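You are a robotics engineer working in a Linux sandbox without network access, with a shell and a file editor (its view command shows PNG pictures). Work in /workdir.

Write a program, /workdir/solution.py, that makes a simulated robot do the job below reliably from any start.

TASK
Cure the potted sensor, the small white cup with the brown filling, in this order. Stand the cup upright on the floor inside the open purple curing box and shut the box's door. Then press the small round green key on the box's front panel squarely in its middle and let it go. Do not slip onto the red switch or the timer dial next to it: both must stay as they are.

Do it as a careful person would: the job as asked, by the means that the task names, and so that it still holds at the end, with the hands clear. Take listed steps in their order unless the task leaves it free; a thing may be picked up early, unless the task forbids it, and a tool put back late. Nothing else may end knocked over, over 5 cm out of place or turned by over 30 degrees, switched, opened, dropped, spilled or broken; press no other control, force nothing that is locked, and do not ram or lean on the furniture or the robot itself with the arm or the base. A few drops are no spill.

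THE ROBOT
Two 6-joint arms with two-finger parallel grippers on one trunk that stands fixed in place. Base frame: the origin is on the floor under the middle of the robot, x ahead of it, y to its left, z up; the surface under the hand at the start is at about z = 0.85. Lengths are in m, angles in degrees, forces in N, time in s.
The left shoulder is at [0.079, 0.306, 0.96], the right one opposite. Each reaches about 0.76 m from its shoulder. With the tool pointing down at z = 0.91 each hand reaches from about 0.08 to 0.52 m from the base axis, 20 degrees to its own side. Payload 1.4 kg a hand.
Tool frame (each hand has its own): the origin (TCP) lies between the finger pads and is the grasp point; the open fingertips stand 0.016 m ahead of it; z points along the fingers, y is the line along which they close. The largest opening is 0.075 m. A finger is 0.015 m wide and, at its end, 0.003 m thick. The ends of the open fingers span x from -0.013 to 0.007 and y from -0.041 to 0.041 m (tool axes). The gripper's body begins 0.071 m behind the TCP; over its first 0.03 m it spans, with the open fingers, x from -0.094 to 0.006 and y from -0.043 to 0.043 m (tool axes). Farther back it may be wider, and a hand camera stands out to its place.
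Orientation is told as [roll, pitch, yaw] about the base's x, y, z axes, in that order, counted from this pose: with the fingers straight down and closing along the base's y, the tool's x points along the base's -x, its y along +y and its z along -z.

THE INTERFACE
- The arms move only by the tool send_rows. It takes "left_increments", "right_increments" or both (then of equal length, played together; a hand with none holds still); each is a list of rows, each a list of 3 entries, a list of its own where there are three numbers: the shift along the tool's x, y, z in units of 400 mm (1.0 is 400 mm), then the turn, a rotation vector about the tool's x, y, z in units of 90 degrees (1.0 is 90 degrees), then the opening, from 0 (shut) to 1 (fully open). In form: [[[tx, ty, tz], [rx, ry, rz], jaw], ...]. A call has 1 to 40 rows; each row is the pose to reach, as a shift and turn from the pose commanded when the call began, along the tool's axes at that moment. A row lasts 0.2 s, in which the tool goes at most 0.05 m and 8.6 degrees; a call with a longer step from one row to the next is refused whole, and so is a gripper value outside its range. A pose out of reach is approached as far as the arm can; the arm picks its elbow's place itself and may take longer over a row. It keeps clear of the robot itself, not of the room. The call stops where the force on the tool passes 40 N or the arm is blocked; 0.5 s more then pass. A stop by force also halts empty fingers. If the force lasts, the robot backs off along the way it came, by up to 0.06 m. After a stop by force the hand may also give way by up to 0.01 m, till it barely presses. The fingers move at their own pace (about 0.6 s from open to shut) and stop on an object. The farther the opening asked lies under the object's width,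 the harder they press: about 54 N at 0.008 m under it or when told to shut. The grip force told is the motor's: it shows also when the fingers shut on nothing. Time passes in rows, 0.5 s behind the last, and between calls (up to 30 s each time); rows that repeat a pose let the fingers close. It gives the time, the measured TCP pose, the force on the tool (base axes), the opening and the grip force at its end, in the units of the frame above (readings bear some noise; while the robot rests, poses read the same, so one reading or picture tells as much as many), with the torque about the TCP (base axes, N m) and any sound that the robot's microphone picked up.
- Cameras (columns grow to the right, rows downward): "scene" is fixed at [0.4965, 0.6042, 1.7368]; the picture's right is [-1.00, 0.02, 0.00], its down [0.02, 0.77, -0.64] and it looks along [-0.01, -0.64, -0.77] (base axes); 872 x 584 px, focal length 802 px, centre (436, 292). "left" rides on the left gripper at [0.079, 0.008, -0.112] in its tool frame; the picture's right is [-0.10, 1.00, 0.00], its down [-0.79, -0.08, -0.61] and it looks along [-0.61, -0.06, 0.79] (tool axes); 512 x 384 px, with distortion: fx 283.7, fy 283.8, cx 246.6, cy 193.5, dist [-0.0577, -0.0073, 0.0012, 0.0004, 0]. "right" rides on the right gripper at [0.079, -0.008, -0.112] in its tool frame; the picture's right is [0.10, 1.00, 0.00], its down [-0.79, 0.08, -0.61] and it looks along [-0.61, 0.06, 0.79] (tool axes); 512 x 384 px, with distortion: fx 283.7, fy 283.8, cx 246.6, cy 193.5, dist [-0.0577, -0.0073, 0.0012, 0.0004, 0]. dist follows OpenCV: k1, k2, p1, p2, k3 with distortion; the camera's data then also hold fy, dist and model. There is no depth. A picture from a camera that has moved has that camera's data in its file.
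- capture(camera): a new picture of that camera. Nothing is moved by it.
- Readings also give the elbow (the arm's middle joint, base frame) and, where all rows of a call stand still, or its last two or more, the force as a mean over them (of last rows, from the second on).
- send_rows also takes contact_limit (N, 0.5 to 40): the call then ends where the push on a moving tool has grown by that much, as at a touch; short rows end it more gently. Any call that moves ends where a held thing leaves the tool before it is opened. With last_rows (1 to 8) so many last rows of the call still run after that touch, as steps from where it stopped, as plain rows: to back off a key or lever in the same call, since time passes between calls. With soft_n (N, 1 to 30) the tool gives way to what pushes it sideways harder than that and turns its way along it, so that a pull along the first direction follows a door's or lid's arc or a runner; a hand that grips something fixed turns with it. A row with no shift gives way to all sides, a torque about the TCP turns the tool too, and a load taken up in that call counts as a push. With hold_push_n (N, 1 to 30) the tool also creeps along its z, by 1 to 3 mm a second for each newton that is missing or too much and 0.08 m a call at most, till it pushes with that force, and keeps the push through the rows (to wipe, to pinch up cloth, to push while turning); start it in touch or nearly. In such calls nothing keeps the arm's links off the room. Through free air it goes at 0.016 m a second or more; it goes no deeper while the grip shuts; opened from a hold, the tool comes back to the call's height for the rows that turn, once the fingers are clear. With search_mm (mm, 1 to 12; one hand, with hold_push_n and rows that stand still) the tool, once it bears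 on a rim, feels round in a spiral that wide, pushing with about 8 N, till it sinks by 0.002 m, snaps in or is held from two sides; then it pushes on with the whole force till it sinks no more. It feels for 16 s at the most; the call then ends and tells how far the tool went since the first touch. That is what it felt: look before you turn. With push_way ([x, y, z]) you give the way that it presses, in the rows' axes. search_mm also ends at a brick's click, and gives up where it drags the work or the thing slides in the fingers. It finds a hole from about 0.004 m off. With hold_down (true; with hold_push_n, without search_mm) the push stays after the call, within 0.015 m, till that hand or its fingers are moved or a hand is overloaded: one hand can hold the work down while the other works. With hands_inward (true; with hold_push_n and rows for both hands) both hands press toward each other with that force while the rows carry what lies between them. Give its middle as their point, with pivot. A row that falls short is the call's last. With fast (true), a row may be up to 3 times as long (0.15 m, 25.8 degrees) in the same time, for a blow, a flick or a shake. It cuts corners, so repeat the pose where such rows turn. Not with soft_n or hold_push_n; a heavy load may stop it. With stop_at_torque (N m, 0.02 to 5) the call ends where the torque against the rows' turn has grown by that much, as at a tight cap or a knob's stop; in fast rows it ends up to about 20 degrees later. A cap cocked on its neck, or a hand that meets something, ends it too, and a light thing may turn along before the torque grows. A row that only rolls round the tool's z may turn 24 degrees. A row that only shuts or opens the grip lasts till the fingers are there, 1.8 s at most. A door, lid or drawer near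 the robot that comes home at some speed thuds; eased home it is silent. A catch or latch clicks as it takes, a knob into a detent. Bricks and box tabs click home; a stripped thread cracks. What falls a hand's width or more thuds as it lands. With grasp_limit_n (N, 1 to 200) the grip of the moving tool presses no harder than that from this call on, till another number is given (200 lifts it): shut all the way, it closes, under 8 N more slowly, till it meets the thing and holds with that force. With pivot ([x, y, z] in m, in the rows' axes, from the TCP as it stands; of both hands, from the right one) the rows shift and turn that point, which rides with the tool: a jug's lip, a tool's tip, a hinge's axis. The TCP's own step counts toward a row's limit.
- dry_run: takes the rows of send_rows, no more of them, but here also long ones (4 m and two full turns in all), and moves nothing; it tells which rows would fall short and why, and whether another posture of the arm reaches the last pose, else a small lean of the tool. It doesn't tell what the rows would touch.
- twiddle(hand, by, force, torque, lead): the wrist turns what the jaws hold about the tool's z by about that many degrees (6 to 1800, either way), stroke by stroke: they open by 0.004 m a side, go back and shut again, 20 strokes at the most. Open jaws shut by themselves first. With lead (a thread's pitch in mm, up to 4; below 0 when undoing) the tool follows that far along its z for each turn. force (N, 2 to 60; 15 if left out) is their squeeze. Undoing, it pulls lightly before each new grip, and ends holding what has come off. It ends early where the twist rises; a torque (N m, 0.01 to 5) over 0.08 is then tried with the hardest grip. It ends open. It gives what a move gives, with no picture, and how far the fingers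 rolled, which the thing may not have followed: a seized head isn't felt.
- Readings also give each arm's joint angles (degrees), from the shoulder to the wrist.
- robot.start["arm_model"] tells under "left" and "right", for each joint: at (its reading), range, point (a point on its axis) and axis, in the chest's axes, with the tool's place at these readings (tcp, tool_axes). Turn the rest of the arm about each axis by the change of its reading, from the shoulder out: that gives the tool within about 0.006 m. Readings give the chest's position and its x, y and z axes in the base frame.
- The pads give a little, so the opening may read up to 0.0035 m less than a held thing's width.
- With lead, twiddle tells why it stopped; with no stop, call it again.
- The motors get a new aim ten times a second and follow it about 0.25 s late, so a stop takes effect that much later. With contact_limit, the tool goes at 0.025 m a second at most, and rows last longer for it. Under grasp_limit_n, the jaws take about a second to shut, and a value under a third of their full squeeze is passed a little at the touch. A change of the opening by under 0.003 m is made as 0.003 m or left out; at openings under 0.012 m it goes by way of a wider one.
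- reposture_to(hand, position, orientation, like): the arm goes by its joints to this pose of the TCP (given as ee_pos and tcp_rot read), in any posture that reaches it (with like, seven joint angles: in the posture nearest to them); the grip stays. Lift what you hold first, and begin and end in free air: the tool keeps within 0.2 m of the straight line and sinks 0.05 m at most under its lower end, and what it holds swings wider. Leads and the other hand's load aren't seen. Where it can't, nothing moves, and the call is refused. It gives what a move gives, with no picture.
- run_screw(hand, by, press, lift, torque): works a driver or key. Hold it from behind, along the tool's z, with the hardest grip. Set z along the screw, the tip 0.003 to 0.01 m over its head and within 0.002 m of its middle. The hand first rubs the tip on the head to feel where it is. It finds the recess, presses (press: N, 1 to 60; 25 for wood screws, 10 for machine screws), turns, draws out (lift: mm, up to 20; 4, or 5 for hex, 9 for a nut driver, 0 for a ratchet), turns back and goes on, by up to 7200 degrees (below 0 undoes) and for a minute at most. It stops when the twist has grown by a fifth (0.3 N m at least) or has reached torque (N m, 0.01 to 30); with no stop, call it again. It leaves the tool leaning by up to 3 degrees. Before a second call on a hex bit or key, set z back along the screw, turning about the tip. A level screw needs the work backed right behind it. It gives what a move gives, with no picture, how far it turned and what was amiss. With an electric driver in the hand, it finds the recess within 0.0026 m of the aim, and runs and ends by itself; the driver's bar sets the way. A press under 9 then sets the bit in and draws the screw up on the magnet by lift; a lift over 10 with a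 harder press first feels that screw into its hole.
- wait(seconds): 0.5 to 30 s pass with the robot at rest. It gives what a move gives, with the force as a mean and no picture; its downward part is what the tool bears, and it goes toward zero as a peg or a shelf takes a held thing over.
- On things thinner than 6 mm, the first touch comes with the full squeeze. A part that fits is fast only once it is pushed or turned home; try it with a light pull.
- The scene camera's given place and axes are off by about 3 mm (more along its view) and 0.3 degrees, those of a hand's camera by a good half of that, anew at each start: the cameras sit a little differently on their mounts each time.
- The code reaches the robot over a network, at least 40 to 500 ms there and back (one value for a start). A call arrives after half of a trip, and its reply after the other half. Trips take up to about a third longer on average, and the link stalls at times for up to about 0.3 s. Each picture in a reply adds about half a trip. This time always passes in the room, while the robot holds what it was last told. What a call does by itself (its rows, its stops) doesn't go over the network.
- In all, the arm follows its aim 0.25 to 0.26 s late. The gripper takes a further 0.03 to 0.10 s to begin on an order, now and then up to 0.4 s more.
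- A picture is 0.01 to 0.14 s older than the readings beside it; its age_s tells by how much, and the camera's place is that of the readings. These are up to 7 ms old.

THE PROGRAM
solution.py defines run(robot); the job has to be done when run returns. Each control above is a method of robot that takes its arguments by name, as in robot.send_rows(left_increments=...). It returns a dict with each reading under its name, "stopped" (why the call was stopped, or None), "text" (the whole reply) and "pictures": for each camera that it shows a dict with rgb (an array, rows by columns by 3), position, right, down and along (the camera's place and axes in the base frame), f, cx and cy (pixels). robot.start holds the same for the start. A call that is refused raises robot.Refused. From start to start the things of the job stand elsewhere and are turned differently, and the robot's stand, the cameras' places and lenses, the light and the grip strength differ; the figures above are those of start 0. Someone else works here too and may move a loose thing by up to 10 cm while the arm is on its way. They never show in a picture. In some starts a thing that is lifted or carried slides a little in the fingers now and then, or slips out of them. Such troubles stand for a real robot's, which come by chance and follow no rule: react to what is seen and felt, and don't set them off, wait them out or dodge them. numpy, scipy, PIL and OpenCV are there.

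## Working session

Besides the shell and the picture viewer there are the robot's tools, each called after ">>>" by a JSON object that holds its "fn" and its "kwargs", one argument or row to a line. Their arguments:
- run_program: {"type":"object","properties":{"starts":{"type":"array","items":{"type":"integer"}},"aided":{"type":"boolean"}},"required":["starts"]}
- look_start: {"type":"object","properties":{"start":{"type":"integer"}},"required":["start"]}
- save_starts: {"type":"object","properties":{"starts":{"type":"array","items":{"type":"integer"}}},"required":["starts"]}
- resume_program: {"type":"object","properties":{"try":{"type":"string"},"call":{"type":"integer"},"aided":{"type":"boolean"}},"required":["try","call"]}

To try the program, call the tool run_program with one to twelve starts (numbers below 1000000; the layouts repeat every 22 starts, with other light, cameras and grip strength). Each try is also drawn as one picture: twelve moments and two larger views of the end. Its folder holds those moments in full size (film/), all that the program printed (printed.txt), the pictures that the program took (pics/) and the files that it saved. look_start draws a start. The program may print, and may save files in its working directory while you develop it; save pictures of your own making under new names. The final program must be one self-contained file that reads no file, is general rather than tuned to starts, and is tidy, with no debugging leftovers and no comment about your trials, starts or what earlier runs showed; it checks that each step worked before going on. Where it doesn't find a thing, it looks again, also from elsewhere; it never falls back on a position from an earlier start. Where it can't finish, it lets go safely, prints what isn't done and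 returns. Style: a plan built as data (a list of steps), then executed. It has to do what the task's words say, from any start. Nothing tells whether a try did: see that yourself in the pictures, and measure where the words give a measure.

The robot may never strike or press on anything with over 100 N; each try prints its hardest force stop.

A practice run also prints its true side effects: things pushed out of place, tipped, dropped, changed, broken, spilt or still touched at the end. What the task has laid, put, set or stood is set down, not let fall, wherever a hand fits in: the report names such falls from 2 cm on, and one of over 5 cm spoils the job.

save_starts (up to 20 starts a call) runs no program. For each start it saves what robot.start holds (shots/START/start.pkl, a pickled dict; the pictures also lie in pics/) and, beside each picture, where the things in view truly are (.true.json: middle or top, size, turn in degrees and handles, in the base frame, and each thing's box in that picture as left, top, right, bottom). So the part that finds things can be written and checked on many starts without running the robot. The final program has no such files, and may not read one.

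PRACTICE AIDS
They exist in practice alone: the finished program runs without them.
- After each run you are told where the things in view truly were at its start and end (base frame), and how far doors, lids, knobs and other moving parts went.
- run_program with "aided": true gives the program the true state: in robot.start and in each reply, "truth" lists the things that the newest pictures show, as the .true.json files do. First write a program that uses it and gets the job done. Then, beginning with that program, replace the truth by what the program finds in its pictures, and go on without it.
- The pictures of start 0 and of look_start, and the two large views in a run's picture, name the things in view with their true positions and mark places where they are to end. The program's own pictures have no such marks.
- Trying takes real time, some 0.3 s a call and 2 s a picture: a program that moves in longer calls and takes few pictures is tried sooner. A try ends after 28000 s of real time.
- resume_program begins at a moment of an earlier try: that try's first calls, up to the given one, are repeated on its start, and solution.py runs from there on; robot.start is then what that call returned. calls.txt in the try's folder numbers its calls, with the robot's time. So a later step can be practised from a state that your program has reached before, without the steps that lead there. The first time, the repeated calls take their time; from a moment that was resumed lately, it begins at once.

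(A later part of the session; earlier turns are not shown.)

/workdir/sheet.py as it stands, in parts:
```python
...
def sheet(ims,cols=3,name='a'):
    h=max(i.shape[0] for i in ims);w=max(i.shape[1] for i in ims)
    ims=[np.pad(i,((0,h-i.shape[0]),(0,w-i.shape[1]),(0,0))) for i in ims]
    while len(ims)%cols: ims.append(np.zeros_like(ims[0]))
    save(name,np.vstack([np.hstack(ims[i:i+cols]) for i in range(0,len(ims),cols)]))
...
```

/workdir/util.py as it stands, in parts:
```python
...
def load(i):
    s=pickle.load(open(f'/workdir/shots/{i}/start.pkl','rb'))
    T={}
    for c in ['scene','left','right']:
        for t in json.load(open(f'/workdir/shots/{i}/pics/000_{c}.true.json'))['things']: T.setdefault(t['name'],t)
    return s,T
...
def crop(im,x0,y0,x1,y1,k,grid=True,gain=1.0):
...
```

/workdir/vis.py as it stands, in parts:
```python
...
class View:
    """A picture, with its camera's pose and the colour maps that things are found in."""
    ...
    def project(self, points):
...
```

```bash
cd /workdir && ls && wc -l src/* && cat src/a_head.py
```

```text
ba.py
dims.pkl
e1.py
e2.py
e3.py
explib.py
hb.py
kin.py
pics
runs
sheet.py
shots
solution.py
src
start0
t_scene.py
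tri.py
util.py
v
vis.py
  190 src/a_head.py
  336 src/b_vision.py
  526 total
"""Cure the potted sensor: stand the cup in the curing box, shut the door, press the start key.

The scene camera finds the box and the cup. The hand cameras measure where a hand truly is against
the box, and where the cup and the key are against the hand. Lengths are in m, angles in degrees.
"""
from collections import namedtuple
from itertools import product

import cv2
import numpy as np
from scipy.ndimage import map_coordinates
from scipy.optimize import least_squares
from scipy.spatial.transform import Rotation

UP = np.array([0.0, 0.0, 1.0])
BENCH_HEIGHT = 0.85

# The curing box in its own frame: the origin lies on the bench under the door's hinge, x points
# into the box, y to the left and z up. A block is a pair of opposite corners.
SILL, FLOOR = 0.018, 0.035
CASE = [
    ((SILL, -0.25, 0.01), (0.278, 0.0, FLOOR)),        # floor
    ((SILL, -0.25, 0.225), (0.278, 0.0, 0.24)),        # roof
    ((SILL, -0.015, 0.01), (0.278, 0.0, 0.24)),        # left wall
    ((0.263, -0.25, 0.01), (0.278, 0.0, 0.24)),        # back wall
    ((0.0, -0.36, 0.01), (0.278, -0.25, 0.24)),        # control column
]
PANEL = ((-0.0005, -0.356, 0.014), (0.0, -0.254, 0.236))
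LINING = ((0.04, -0.2495, FLOOR), (0.263, -0.0155, 0.225))
CONTROLS = [
    ((-0.024, -0.323, 0.11), (0.0, -0.287, 0.146)),    # timer dial
    ((-0.011, -0.338, 0.047), (0.0, -0.27, 0.077)),    # power switch and start key
]
DOOR_FRAME = [                                         # as it stands when shut
    ((0.0, -0.247, 0.012), (0.015, -0.001, 0.053)),
    ((0.0, -0.247, 0.204), (0.015, -0.001, 0.24)),
    ((0.0, -0.035, 0.012), (0.015, -0.001, 0.24)),
    ((0.0, -0.247, 0.012), (0.015, -0.203, 0.24)),
]
WINDOW = ((0.005, -0.203, 0.053), (0.01, -0.035, 0.204))
HANDLE = ((-0.038, -0.228, 0.064), (0.0, -0.216, 0.176))
BENCH = ((-2.0, -2.0, -1.0), (2.0, 2.0, 0.0))
NEIGHBOURS = [                                         # the rest of the bench is taken to be in use
    ((-0.12, 0.22, 0.0), (0.5, 1.5, 0.26)),
    ((-0.05, -1.5, 0.0), (0.5, -0.62, 0.14)),
]
KEY = np.array([-0.006, -0.327, 0.062])                # the middle of the key's face
DISPLAY = ((-0.001, -0.349, 0.179), (-0.001, -0.261, 0.205))
DOOR_SPOT = np.array([0.0, -0.205, 0.222])             # where the door is pushed

CUP_HEIGHT, CUP_RIM, CUP_BORE, CUP_FOOT, CUP_FILLING = 0.045, 0.0292, 0.0266, 0.0245, 0.024

# The hand in the tool frame.
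FINGERTIP = np.array([0.0025, 0.0, 0.016])
FINGER_EDGE = np.array([(0.0026, 0.014), (0.004, 0.008), (0.0056, 0.0), (0.0074, -0.01),
                        (0.0105, -0.02), (0.0149, -0.03), (0.0227, -0.05), (0.0233, -0.06)])
FINGER_FACE = 0.007                                    # x of the face that the hand camera sees


class Trouble(Exception):
    """A step did not go as planned; it may be tried again."""


# ---------------------------------------------------------------------------------- geometry

def turn(axes, angles):
    return Rotation.from_euler(axes, angles, degrees=True).as_matrix()


def spin(vector):
    return Rotation.from_rotvec(vector, degrees=True).as_matrix()


def spin_of(matrix):
    return Rotation.from_matrix(matrix).as_rotvec(degrees=True)


def unit(v):
    return v / np.linalg.norm(v, axis=-1, keepdims=True)


def bearing(v):
    return np.degrees(np.arctan2(v[1], v[0]))


def level(yaw):
    return turn("z", yaw)[:, 0]


TOOL_DOWN = np.diag([-1.0, 1.0, -1.0])


def aim(yaw, dip, roll=0.0):
    """Tool axes for fingers that point toward `yaw` and `dip` below the horizontal."""
    return turn("ZY", [yaw, dip - 90]) @ TOOL_DOWN @ turn("z", roll)


class Pose(namedtuple("Pose", "p R")):
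    def outer(self, points):
        return np.asarray(points) @ self.R.T + self.p

    def inner(self, points):
        return (np.asarray(points) - self.p) @ self.R

    def shifted(self, shift):
        return Pose(self.p + shift, self.R)

    def times(self, other):
        return Pose(self.outer(other.p), self.R @ other.R)

    def inverse(self):
        return Pose(-self.p @ self.R, self.R.T)

    def towards(self, goal, step, swing):
        """Poses on the straight way to `goal`, at most `step` and `swing` apart."""
        shift, twist = goal.p - self.p, spin_of(self.R.T @ goal.R)
        count = int(max(np.linalg.norm(shift) / step, np.linalg.norm(twist) / swing)) + 1
        return [Pose(self.p + shift * t, self.R @ spin(twist * t))
                for t in np.arange(1, count + 1) / count]


def corners(block):
    return np.array(list(product(*zip(*block))))


def block_distance(points, blocks):
    """Signed distance from each point to the nearest block."""
    low, high = np.moveaxis(np.asarray(blocks), 1, 0)
    gap = np.maximum(low - points[..., None, :], points[..., None, :] - high)
    return (np.linalg.norm(np.maximum(gap, 0), axis=-1) + np.minimum(gap.max(-1), 0)).min(-1)


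def block_hits(origin, rays, blocks):
    """For each ray and block, the multiple of the ray at which it enters (inf for a miss)."""
    ends = (np.asarray(blocks)[None] - origin) / (rays[:, None, None, :] + 1e-12)
    enter, leave = ends.min(2).max(2), ends.max(2).min(2)
    return np.where((enter < leave) & (enter > 0), enter, np.inf)


def block_edges(blocks, spacing=0.006):
    """Points along the longer edges of blocks, and the edges' directions."""
    points, ways = [], []
    for (low, high), axis, side, end in product(np.asarray(blocks), range(3), (0, 1), (0, 1)):
        count = int((high - low)[axis] / spacing)
        if count >= 3:
            share = np.zeros((count, 3))
            share[:, axis] = (np.arange(count) + 0.5) / count
            share[:, (axis + 1) % 3], share[:, (axis + 2) % 3] = side, end
            points.append(low + share * (high - low))
            ways.append(np.tile(np.eye(3)[axis], (count, 1)))
    return np.vstack(points), np.vstack(ways)


class Box(namedtuple("Box", "pose door")):
    """The curing box: its frame and how far its door is open."""

    @property
    def yaw(self):
        return bearing(self.pose.R[:, 0])

    @property
    def door_pose(self):
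        return Pose(self.pose.p, self.pose.R @ turn("z", -self.door))

    def first_hit(self, origin, rays):
        """Where each ray meets the box, and whether it is purple there (0.5: partly)."""
        groups = ((self.pose, CASE + [PANEL, LINING]), (self.door_pose, DOOR_FRAME + [WINDOW]))
        hits = np.hstack([block_hits(pose.inner(origin), rays @ pose.R, blocks)
                          for pose, blocks in groups])
        purple = np.array([1.0] * len(CASE) + [0.0, 0.5] + [1.0] * len(DOOR_FRAME) + [0.0])
        depth = hits.min(1)
        return depth, np.where(np.isfinite(depth), purple[hits.argmin(1)], 0.0)


def cup_ring(cup, radius, depth, angles):
    """Points round a cup, whose pose has its origin in the middle of the rim and z up its axis."""
    angles = np.radians(angles)
    return cup.outer(np.stack([radius * np.cos(angles), radius * np.sin(angles),
                               np.full(len(angles), -depth)], 1))


def cup_hull(cup):
    angles = np.arange(0, 360, 30)
    return np.vstack([cup_ring(cup, CUP_RIM, 0.0, angles), cup_ring(cup, CUP_FOOT, CUP_HEIGHT, angles)])


def lean(cup):
    return np.degrees(np.arccos(np.clip(cup.R[2, 2], -1, 1)))
```

```bash
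cd /workdir && cat src/b_vision.py && cat t_scene.py util.py sheet.py
```

```text
# ------------------------------------------------------------------------------------ vision

class View:
    """A picture, with its camera's pose and the colour maps that things are found in."""

    def __init__(self, picture):
        axes = np.column_stack([picture[name] for name in ("right", "down", "along")])
        self.camera = Pose(np.array(picture["position"], float), Rotation.from_matrix(axes).as_matrix())
        self.lens = np.array([[picture["f"], 0, picture["cx"]],
                              [0, picture.get("fy", picture["f"]), picture["cy"]], [0, 0, 1.0]])
        self.distortion = np.array(picture.get("dist", np.zeros(5)), float)
        rgb = cv2.GaussianBlur(picture["rgb"].astype(np.float32), (0, 0), 0.8)
        red, green, blue = np.moveaxis(rgb / (rgb.mean(2, keepdims=True) + 12), 2, 0)
        self.light = np.log(rgb.mean(2) + 12)
        self.purple = np.clip(np.minimum(0.2 * red + 0.8 * blue - green + 0.03,
                                         0.14 + 2 * (red - green)) / 0.18, 0, 1)
        self.green = green - np.maximum(red, blue)
        self.brown = np.minimum(red - green, green - blue)
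        self.hidden = np.zeros(self.light.shape, np.uint8)

    def project(self, points):
        x, y, z = np.moveaxis(self.camera.inner(points), -1, 0)
        u, v = x / np.maximum(z, 1e-3), y / np.maximum(z, 1e-3)
        k1, k2, p1, p2, k3 = self.distortion
        r = np.minimum(u * u + v * v, 2.0)
        bent = np.stack([u * k + 2 * p1 * u * v + p2 * (r + 2 * u * u),
                         v * k + 2 * p2 * u * v + p1 * (r + 2 * v * v)], -1)
        return bent * np.diag(self.lens)[:2] + self.lens[:2, 2]

    def rays(self, pixels):
        flat = cv2.undistortPoints(np.array(pixels, float).reshape(-1, 1, 2), self.lens, self.distortion)
        return np.column_stack([flat[:, 0], np.ones(len(flat))]) @ self.camera.R.T

    def on_plane(self, pixels, point, normal=UP):
        rays = self.rays(pixels)
        return self.camera.p + rays * ((point - self.camera.p) @ normal / (rays @ normal))[:, None]

    def hide(self, points, margin=6):
        """Mark the part of the picture that a convex thing covers."""
        hull = cv2.convexHull(np.clip(self.project(points), -3000, 3000).astype(np.int32))
        cv2.fillConvexPoly(self.hidden, hull, 1)
        cv2.polylines(self.hidden, [hull], True, 1, 2 * margin)

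    def shows(self, pixels):
        return sample(self.hidden, pixels, order=0, mode="constant", cval=1) == 0


def sample(image, pixels, order=1, mode="nearest", cval=0):
    return map_coordinates(image, [pixels[..., 1], pixels[..., 0]], order=order, mode=mode, cval=cval)


def blobs(mask, least):
    """The middles and areas of the connected parts of a mask, the largest first."""
    _, _, stats, middles = cv2.connectedComponentsWithStats(mask.astype(np.uint8))
    areas = stats[1:, cv2.CC_STAT_AREA]
    return [(middles[1 + i], areas[i]) for i in np.argsort(-areas) if areas[i] >= least]


Fit = namedtuple("Fit", "found count share doubt")
EITHER = 2


class Outline:
    """The edges of a thing, to be fitted to a picture.

    A subclass gives `thing(x)` for the unknowns x, `edges(thing, eye)` as points and directions, and
    `contrast(thing, eye)`: for each point +1 if the map rises toward direction x line of sight, -1
    if it falls, EITHER if that is open, and 0 if no edge shows there.
    """
    faintest = 0.1

    def trace(self, view, x):
        thing, eye = self.thing(x), view.camera.p
        points, ways = self.edges(thing, eye)
        pixels, contrast = view.project(points), self.contrast(thing, eye)
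        seen = np.flatnonzero((contrast != 0) & view.shows(pixels))
        along = unit(view.project(points[seen] + 1e-3 * ways[seen]) - pixels[seen])
        return seen, pixels[seen], along, along[:, ::-1] * [1, -1], contrast[seen]

    @staticmethod
    def rise(slope, contrast):
        return np.where(contrast == EITHER, np.abs(slope), slope * contrast)

    def align(self, view, image, pixels, across, contrast, span, twists, scales):
        """The shift, twist and scale of the outline that lay it best on the picture's edges."""
        soft = cv2.GaussianBlur(image, (0, 0), 1.0 + span / 40)
        down, right = (np.pad(slope * (view.hidden == 0), 1) for slope in np.gradient(soft))
        steps = np.arange(-span, span + 1, 1 + span // 15)
        shifts = np.array(list(product(steps, steps)))
        middle, best = pixels.mean(0), (-np.inf, pixels)
        for twist, scale in product(twists, scales):
            moved = middle + scale * (pixels - middle) @ turn("z", twist)[:2, :2] + shifts[:, None]
            u, v = np.moveaxis(np.clip(np.rint(moved).astype(int) + 1, 0, np.array(down.shape[::-1]) - 1), -1, 0)
            slope = right[v, u] * across[:, 0] + down[v, u] * across[:, 1]
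            score = np.tanh(self.rise(slope, contrast) * 3 / self.faintest / 2).sum(1)
            if score.max() > best[0]:
                best = score.max(), moved[score.argmax()]
        return best[1]

    def match(self, view, image, pixels, along, across, contrast, reach):
        """The edge within `reach` pixels across each point, and whether there is one."""
        steps = np.arange(-reach - 1, reach + 1.1, 0.5)
        grid = (pixels[:, None, None] + steps[:, None, None] * across[:, None, None]
                + np.linspace(-2, 2, 5)[:, None] * along[:, None, None])
        profile = sample(image, grid).mean(2)
        slope, steps = self.rise(profile[:, 4:] - profile[:, :-4], contrast[:, None]), steps[2:-2]
        peak = (slope * (1 - 0.4 * np.abs(steps) / reach)).argmax(1)
        near = np.abs(steps - steps[peak][:, None]) <= 2
        top = (slope * near).max(1)
        weight = np.maximum(slope - 0.6 * top[:, None], 0) * near + 1e-9
        found = pixels + across * ((weight * steps).sum(1) / weight.sum(1))[:, None]
        return found, (top > self.faintest) & view.shows(found)

    def fit(self, view, image, spread, reaches, search=None):
        """Fit the unknowns, which are expected within `spread` of zero."""
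        spread, x = np.array(spread, float), np.zeros(len(spread))
        for reach in ([0] if search else []) + list(reaches):
            seen, pixels, along, across, contrast = self.trace(view, x)
            if len(seen) < 12:
                return Fit(self.thing(x), 0, 0.0, spread)
            if reach:
                found, good = self.match(view, image, pixels, along, across, contrast, reach)
            else:
                found = self.align(view, image, pixels, across, contrast, *search)
                good = np.ones(len(seen), bool)

            def misses(y):
                points = self.edges(self.thing(y * spread), view.camera.p)[0][seen[good]]
                return ((view.project(points) - found[good]) * across[good]).sum(1)

            scale = max(0.6, reach / 4) if reach else 3.0
            result = least_squares(lambda y: np.r_[misses(y) / scale, y], x / spread, loss="cauchy",
                                   diff_step=None, ftol=1e-4, max_nfev=15)
            x = result.x * spread
        count = int((np.abs(misses(result.x)) < 1.2).sum())
        doubt = spread * np.sqrt(np.diag(np.linalg.inv(result.jac.T @ result.jac + np.eye(len(x)) * 1e-3)))
        return Fit(self.thing(x), count, count / len(seen), doubt)


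class BoxOutline(Outline):
    """The borders of the box's purple parts. Unknown: shift, turn about `pivot`, door angle."""
    faintest = 0.15
    case, frame = block_edges(CASE + [PANEL]), block_edges(DOOR_FRAME)

    def __init__(self, box, pivot):
        self.box, self.pivot = box, pivot

    def thing(self, x):
        twist = spin(x[3:6])
        return Box(Pose(self.pivot + twist @ (self.box.pose.p - self.pivot) + x[:3], twist @ self.box.pose.R),
                   self.box.door + x[6])

    def edges(self, box, eye):
        parts = ((box.pose, self.case), (box.door_pose, self.frame))
        return (np.vstack([pose.outer(points) for pose, (points, _) in parts]),
                np.vstack([ways @ pose.R.T for pose, (_, ways) in parts]))

    def contrast(self, box, eye):
        points, ways = self.edges(box, eye)
        aside = 0.0012 * unit(np.cross(ways, points - eye))
        (depth, purple), (other_depth, other) = (box.first_hit(eye, points - eye + s * aside) for s in (1, -1))
        in_front = np.minimum(depth, other_depth) > 0.96
        return np.trunc(purple - other) * in_front


class CupOutline(Outline):
    """The rim, sides and foot of the cup. Unknown: shift and tilt."""
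    faintest = 0.035
    angles, shares = np.arange(5.0, 360, 10), np.linspace(0.1, 0.9, 9)

    def __init__(self, cup):
        self.cup = cup

    def thing(self, x):
        return Pose(self.cup.p + x[:3], self.cup.R @ spin([x[3], x[4], 0]))

    def edges(self, cup, eye):
        spot = cup.inner(eye)
        facing, points, ways = bearing(spot), [], []
        for radius, depth in ((CUP_RIM, 0.0), (CUP_BORE, 0.0), (CUP_FOOT, CUP_HEIGHT)):
            points.append(cup_ring(cup, radius, depth, facing + self.angles))
            ways.append(cup_ring(cup, 1.0, 0.0, facing + self.angles + 90) - cup.p)
        graze = self.graze(spot)
        for angle in (facing + graze, facing - graze):
            top, foot = cup_ring(cup, CUP_RIM, 0.0, [angle]), cup_ring(cup, CUP_FOOT, CUP_HEIGHT, [angle])
            points.append(top + self.shares[:, None] * (foot - top))
            ways.append(np.tile(unit(foot - top), (len(self.shares), 1)))
        return np.vstack(points), np.vstack(ways)

    @staticmethod
    def graze(spot):
        """How far round the cup its wall can be seen from a spot in its frame."""
        radius = CUP_RIM + (CUP_RIM - CUP_FOOT) * spot[2] / CUP_HEIGHT
        return np.degrees(np.arccos(np.clip(radius / np.hypot(*spot[:2]), -1, 1)))

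    def contrast(self, cup, eye):
        spot = cup.inner(eye)
        slope = np.degrees(np.arctan2(spot[2], np.hypot(*spot[:2])))
        near = np.minimum(self.angles, 360 - self.angles) < self.graze(spot)
        if slope > 4:
            rim, bore = np.where(near, -1 * (slope > 20), -1), np.ones(len(near))
        else:
            rim, bore = EITHER * (near if slope < 0.5 else ~near), np.zeros(len(near))
        return np.r_[rim, bore, EITHER * near, np.full(2 * len(self.shares), EITHER * (slope < 75))]


class FingerOutline(Outline):
    """The wedge of the shut fingers in their own camera. Unknown: shift in the tool frame."""
    faintest = 0.12
    heights = np.linspace(0.013, -0.058, 40)

    def __init__(self, tool):
        self.tool = tool
        width = np.interp(-self.heights, -FINGER_EDGE[:, 1], FINGER_EDGE[:, 0])
        sides = [np.column_stack([np.full(len(width), FINGER_FACE), s * width, self.heights]) for s in (1, -1)]
        self.points = np.vstack(sides + [[FINGER_FACE, y, 0.015] for y in (-0.001, 0.0, 0.001)])
        self.ways = unit(np.vstack([np.gradient(sides[0], axis=0), -np.gradient(sides[1], axis=0)]
                                   + [[0, 1, 0]] * 3))

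    def thing(self, x):
        return x

    def edges(self, shift, eye):
        return self.tool.outer(self.points + shift), self.ways @ self.tool.R.T

    def contrast(self, shift, eye):
        return -np.ones(len(self.points))


def picture_grid(view, step):
    rows, columns = view.light.shape
    return np.array(list(product(range(step // 2, columns, step), range(step // 2, rows, step))), float)


def door_angle(view, box):
    """The angle at which the door covers the most purple and the least else."""
    grid = picture_grid(view, 4)
    sweep = view.project(box.pose.outer(corners(((-0.25, -0.25, 0.0), (0.03, 0.09, 0.24)))))
    grid = grid[np.all((grid > sweep.min(0)) & (grid < sweep.max(0)), 1)]
    rays, vote = view.rays(grid), sample(view.purple, grid) - 0.3
    angles = np.arange(0.0, 112, 4)
    return max(angles, key=lambda angle: Box(box.pose, angle).first_hit(view.camera.p, rays)[1] @ vote)


def refit_box(view, box, spread, search=None):
    outline = BoxOutline(box, box.pose.outer([0.1, -0.18, 0.12]))
    return outline.fit(view, view.purple, spread, (10, 6, 4, 3, 2), search)


def find_box(view):
    """The box in a picture that shows most of it, or None."""
    grid = picture_grid(view, 12)
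    rays, purple = view.rays(grid), sample(view.purple, grid, order=0) > 0.5
    if purple.sum() < 30:
        return None
    height = (BENCH_HEIGHT + 0.15) * UP
    middle = view.on_plane(np.median(grid[purple], 0), height)[0]
    guesses = []
    for yaw in bearing(middle) + np.arange(-80, 81, 10):
        pose = Pose(middle - turn("z", yaw) @ [0.1, -0.16, 0.15], turn("z", yaw))
        for _ in range(3):
            drawn = Box(pose, 90.0).first_hit(view.camera.p, rays)[1] > 0
            if drawn.any():
                pose = pose.shifted(middle - view.on_plane(np.median(grid[drawn], 0), height)[0])
        guesses.append(((drawn & purple).sum() / (drawn | purple).sum(), Box(pose, 90.0)))
    guesses.sort(key=lambda guess: -guess[0])
    fits = [refit_box(view, box, [0.05, 0.05, 0.002, 0.05, 0.05, 15, 5], (30, [0], [1])) for _, box in guesses[:4]]
    box = max(fits, key=lambda fit: fit.count).found
    box = Box(Pose(box.pose.p * [1, 1, 0] + BENCH_HEIGHT * UP, turn("z", box.yaw)), door_angle(view, box))
    fit = refit_box(view, box, [0.02, 0.02, 0.001, 0.01, 0.01, 5, 5])
    if fit.count < 150 or fit.share < 0.4:
        return None
    return Box(Pose(fit.found.pose.p, turn("z", fit.found.yaw)), fit.found.door)


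def fit_cup(view, cup, slack, tilt):
    """The cup within about `slack` of where it is expected, and `tilt` of that attitude."""
    distance = np.linalg.norm(cup.p - view.camera.p)
    span, stretch = int(view.lens[0, 0] * slack / distance) + 2, slack / distance
    scales = 1 + np.linspace(-stretch, stretch, 2 * int(stretch / 0.03) + 1) * (stretch > 0.03)
    twists = np.arange(-1, 2) * tilt if tilt > 1 else [0]
    return CupOutline(cup).fit(view, view.light, [slack] * 3 + [tilt] * 2, (3, 2, 2, 1.5), (span, twists, scales))


def filling_share(view, cup):
    """How much of the filling that should show from here is brown."""
    spots = np.vstack([cup_ring(cup, radius, CUP_HEIGHT - CUP_FILLING, np.arange(0, 360, 15))
                       for radius in (0.008, 0.015, 0.021)])
    pixels = view.project(spots)
    in_sight = np.linalg.norm(view.on_plane(pixels, cup.p, cup.R[:, 2]) - cup.p, axis=1) < CUP_BORE - 0.002
    return (sample(view.brown, pixels[in_sight]) > 0.15).mean() if in_sight.any() else 0.0


def spot_cups(view, base, wanted):
    """Rough poses of cups that would show brown filling as this picture does, on a surface at `base`."""
    cups = []
    for pixel, area in blobs((view.brown > 0.17) & (view.hidden == 0), 8)[:40]:
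        spot = view.on_plane(pixel, (base + CUP_FILLING) * UP)[0]
        sight = spot - view.camera.p
        size = area * (view.camera.inner(spot)[2] / view.lens[0, 0]) ** 2
        if sight[2] < 0 and 4e-5 < size < 2.6e-3:
            masked = min((CUP_HEIGHT - CUP_FILLING) / -sight[2] * np.hypot(*sight[:2]), 2 * CUP_BORE)
            spot = spot - level(bearing(sight)) * masked / 2 + (CUP_HEIGHT - CUP_FILLING) * UP
            if wanted(spot):
                cups.append(Pose(spot, np.eye(3)))
    return cups


def find_cup(view, base, wanted, slack, tilt):
    """The white cup with the brown filling, seen from above, or None."""
    fits = [fit_cup(view, cup, slack, tilt) for cup in spot_cups(view, base, wanted)]
    fits = [fit for fit in fits if fit.share > 0.55 and fit.count > 55 and filling_share(view, fit.found) > 0.4]
    return max(fits, key=lambda fit: fit.count).found if fits else None


def find_key(view, box):
    """The middle of the green key's face, or None."""
    expected = box.pose.outer(KEY)
    for pixel, area in blobs(view.green > 0.12, 40):
        spot = view.on_plane(pixel, box.pose.outer(KEY * [0.5, 1, 1]), box.pose.R[:, 0])[0]
        spot = spot + box.pose.R[:, 0] * KEY[0] / 2
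        if np.linalg.norm(spot - expected) < 0.008:
            return spot
    return None


def read_display(view, box):
    """Which spots of the display are lit; NaN where it can't be seen."""
    (x, right, low), (_, left, high) = DISPLAY
    spots = [(x, y, z) for z in np.linspace(low, high, 8) for y in np.linspace(left, right, 24)]
    pixels = view.project(box.pose.outer(spots))
    lit = cv2.GaussianBlur((view.green > 0.15).astype(np.float32), (0, 0), 1.5)
    return np.where(view.shows(pixels), sample(lit, pixels), np.nan)


import sys,time
from util import load,boxframe,crop,save
from vis import *
np.set_printoptions(precision=1,suppress=True)
for i in range(int(sys.argv[1]),int(sys.argv[2])):
    s,T=load(i);R,o=boxframe(T);t=time.time()
    v=View(s['pictures']['scene']);b=find_box(v)
    if b is None: print(i,'no box');continue
    f=refit_box(v,b,[0.02,0.02,0.001,0.01,0.01,5,5]);t1=time.time()-t
    true=Pose(o,R);c=np.array([0.05,-0.15,0])
    want=lambda p:-0.45<b.pose.inner(p)[0]<0.3 and abs(b.pose.inner(p)[1]+0.2)<0.7
    cs=spot_cups(v,0.85,want);fs=[fit_cup(v,x,0.008,0.3) for x in cs]
    cup=find_cup(v,0.85,want,0.008,0.3);tc=np.array(T['potted sensor cup']['centre'])*[1,1,0]+[0,0,0.895]
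    print(i,(b.pose.outer(c)-true.outer(c))*1e3,'%.1f %.1f'%(b.yaw-bearing(R[:,0]),b.door),f.count,'%.2f'%f.share,'cup',None if cup is None else (b.pose.inner(cup.p)-true.inner(tc))*1e3,[(x.count,round(x.share,2),round(float(filling_share(v,x.found)),1)) for x in fs if x.count>35],'%.1f %.1f'%(t1,time.time()-t-t1))
import pickle,json,numpy as np,cv2
def load(i):
    s=pickle.load(open(f'/workdir/shots/{i}/start.pkl','rb'))
    T={}
    for c in ['scene','left','right']:
        for t in json.load(open(f'/workdir/shots/{i}/pics/000_{c}.true.json'))['things']: T.setdefault(t['name'],t)
    return s,T
def boxframe(T):
    d=T['curing box door'];k=T['curing box start key']
    a=np.array(k['axis'],float);a/=np.linalg.norm(a)
    R=np.array([a,np.cross([0,0,1],a),[0,0,1]]).T
    return R,np.array(d['pivot'])
def proj(p,P):
    P=np.atleast_2d(P)-p['position']
    z=P@p['along']
    return np.stack([p['cx']+p['f']*(P@p['right'])/z,p['cy']+p['f']*(P@p['down'])/z],1)
def crop(im,x0,y0,x1,y1,k,grid=True,gain=1.0):
    c=cv2.resize(im[y0:y1,x0:x1],None,fx=k,fy=k,interpolation=cv2.INTER_CUBIC).astype(float)
    c=np.clip(255*(c/255)**(1/gain),0,255).astype(np.uint8).copy()
    if grid:
        for x in range((x0//20+1)*20,x1,20):
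            cv2.line(c,(int((x-x0+.5)*k),0),(int((x-x0+.5)*k),8),(255,255,0),1);cv2.putText(c,str(x),(int((x-x0)*k)-10,20),0,0.35,(255,255,0),1)
        for y in range((y0//20+1)*20,y1,20):
            cv2.line(c,(0,int((y-y0+.5)*k)),(8,int((y-y0+.5)*k)),(255,255,0),1);cv2.putText(c,str(y),(10,int((y-y0)*k)+5),0,0.35,(255,255,0),1)
    return c
def save(n,im): cv2.imwrite('/workdir/v/'+n+'.png',im[:,:,::-1])
import sys,pickle,numpy as np,cv2
from util import save
def sheet(ims,cols=3,name='a'):
    h=max(i.shape[0] for i in ims);w=max(i.shape[1] for i in ims)
    ims=[np.pad(i,((0,h-i.shape[0]),(0,w-i.shape[1]),(0,0))) for i in ims]
    while len(ims)%cols: ims.append(np.zeros_like(ims[0]))
    save(name,np.vstack([np.hstack(ims[i:i+cols]) for i in range(0,len(ims),cols)]))
if __name__=='__main__':
    L=pickle.load(open(sys.argv[1],'rb'));ims=[]
    for tag,c,p,r in L:
        if c!='scene':
            im=p['rgb'].copy();cv2.putText(im,tag,(5,20),0,0.7,(255,255,0),2);ims.append(im)
    sheet(ims)
```

```bash
cd /workdir && cat > t1.py <<'E'
import sys,pickle
from util import *
from sheet import sheet
from vis import *
ims=[]
for i in [0,2,3,4,5,6,7,8,9,10,11,12]:
    s,T=load(i);p=s['pictures']['scene'];v=View(p)
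    tc=np.array(T['potted sensor cup']['centre'])*[1,1,0]+[0,0,0.895]
    u=v.project(tc).astype(int)
    x0,y0=max(u[0]-40,0),max(u[1]-30,0)
    ims.append(crop(p['rgb'],x0,y0,x0+80,y0+75,4,False))
sheet(ims,4,'a')
print(T['potted sensor cup'])
print(list(T))
E
python3 t1.py
```

```text
{'name': 'potted sensor cup', 'centre': [0.573, -0.296, 0.873], 'size': [0.06, 0.057, 0.045], 'yaw': -27.0, 'tilt': 0, 'foot_top_z': [0.85, 0.895], 'box': [422, 193, 453, 230]}
['potted sensor cup', 'curing box door', 'curing box start key', 'curing box power switch', 'curing box timer dial', 'loaded board', 'lacquered board', 'reflow oven start key', 'reflow oven drawer', 'vacuum chamber lid']
```

View /workdir/v/a.png

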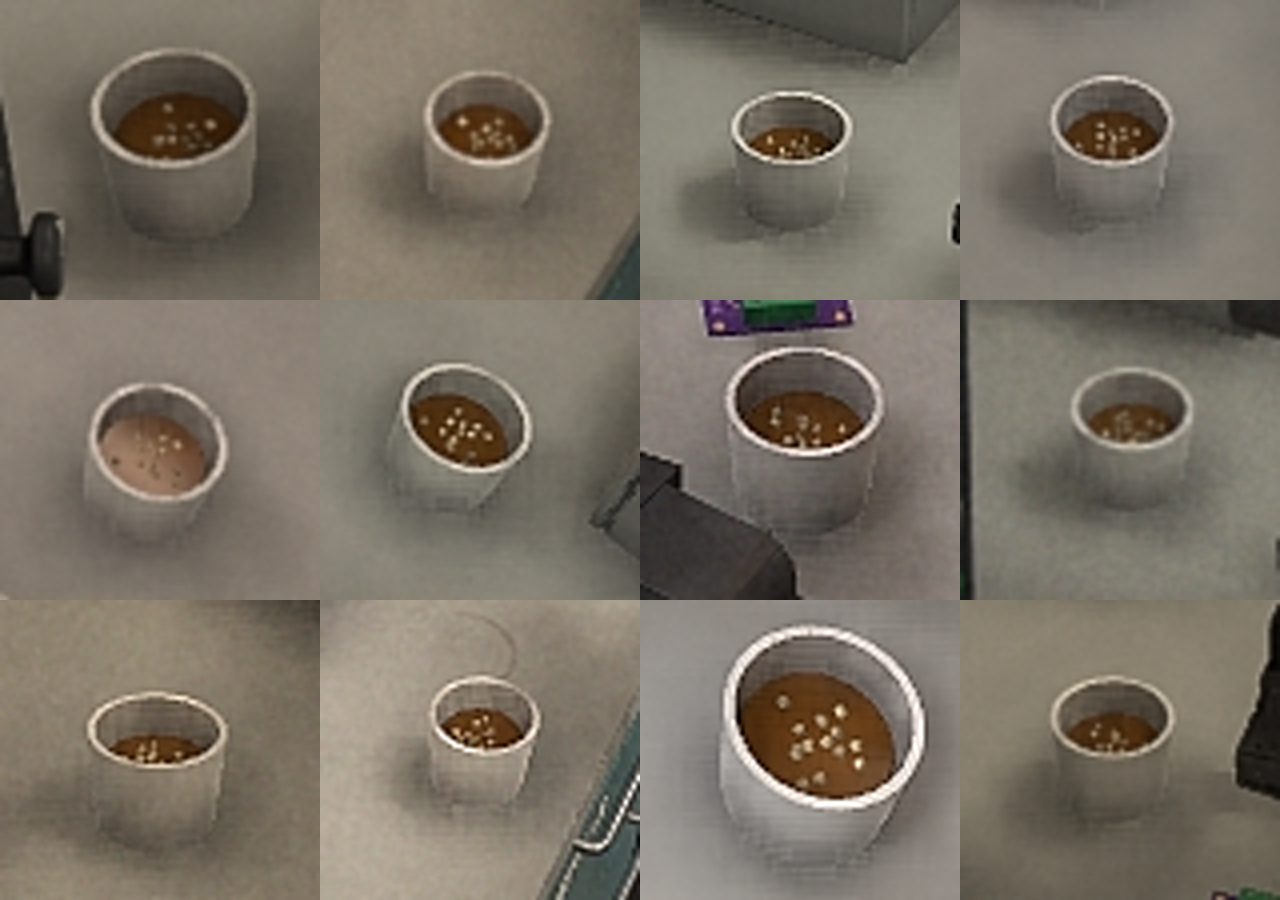

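```bash
cd /workdir && cat > t1.py <<'E'
import sys,pickle
from util import *
from sheet import sheet
L=pickle.load(open('runs/005_start13/log.pkl','rb'))
print([(t,c) for t,c,p,r in L])
ims=[]
for tag,c,p,r in L:
    if c!='scene' and tag in('pre45','at45','lift45','over','pre31','at31','lift31','in','out'):
        im=p['rgb'].copy();cv2.putText(im,tag,(5,20),0,0.7,(255,255,0),2);ims.append(im)
sheet(ims,3,'a')
E
python3 t1.py
```

```text
[('pre45', 'right'), ('at45', 'right'), ('grip45', 'right'), ('lift45', 'right'), ('over', 'right'), ('down', 'right'), ('pre31', 'right'), ('at31', 'right'), ('at31', 'scene'), ('lift31', 'right'), ('in', 'right'), ('in', 'scene'), ('set', 'right'), ('out', 'right'), ('out', 'scene'), ('door', 'left'), ('shut', 'left'), ('shut', 'scene'), ('key1', 'right'), ('key2', 'right'), ('k-0.008', 'right'), ('k-0.002', 'right'), ('k0.004', 'right'), ('k0.008', 'right'), ('k0.012', 'right'), ('k0.016', 'right'), ('k0.022', 'right'), ('after', 'right'), ('after', 'scene')]
```

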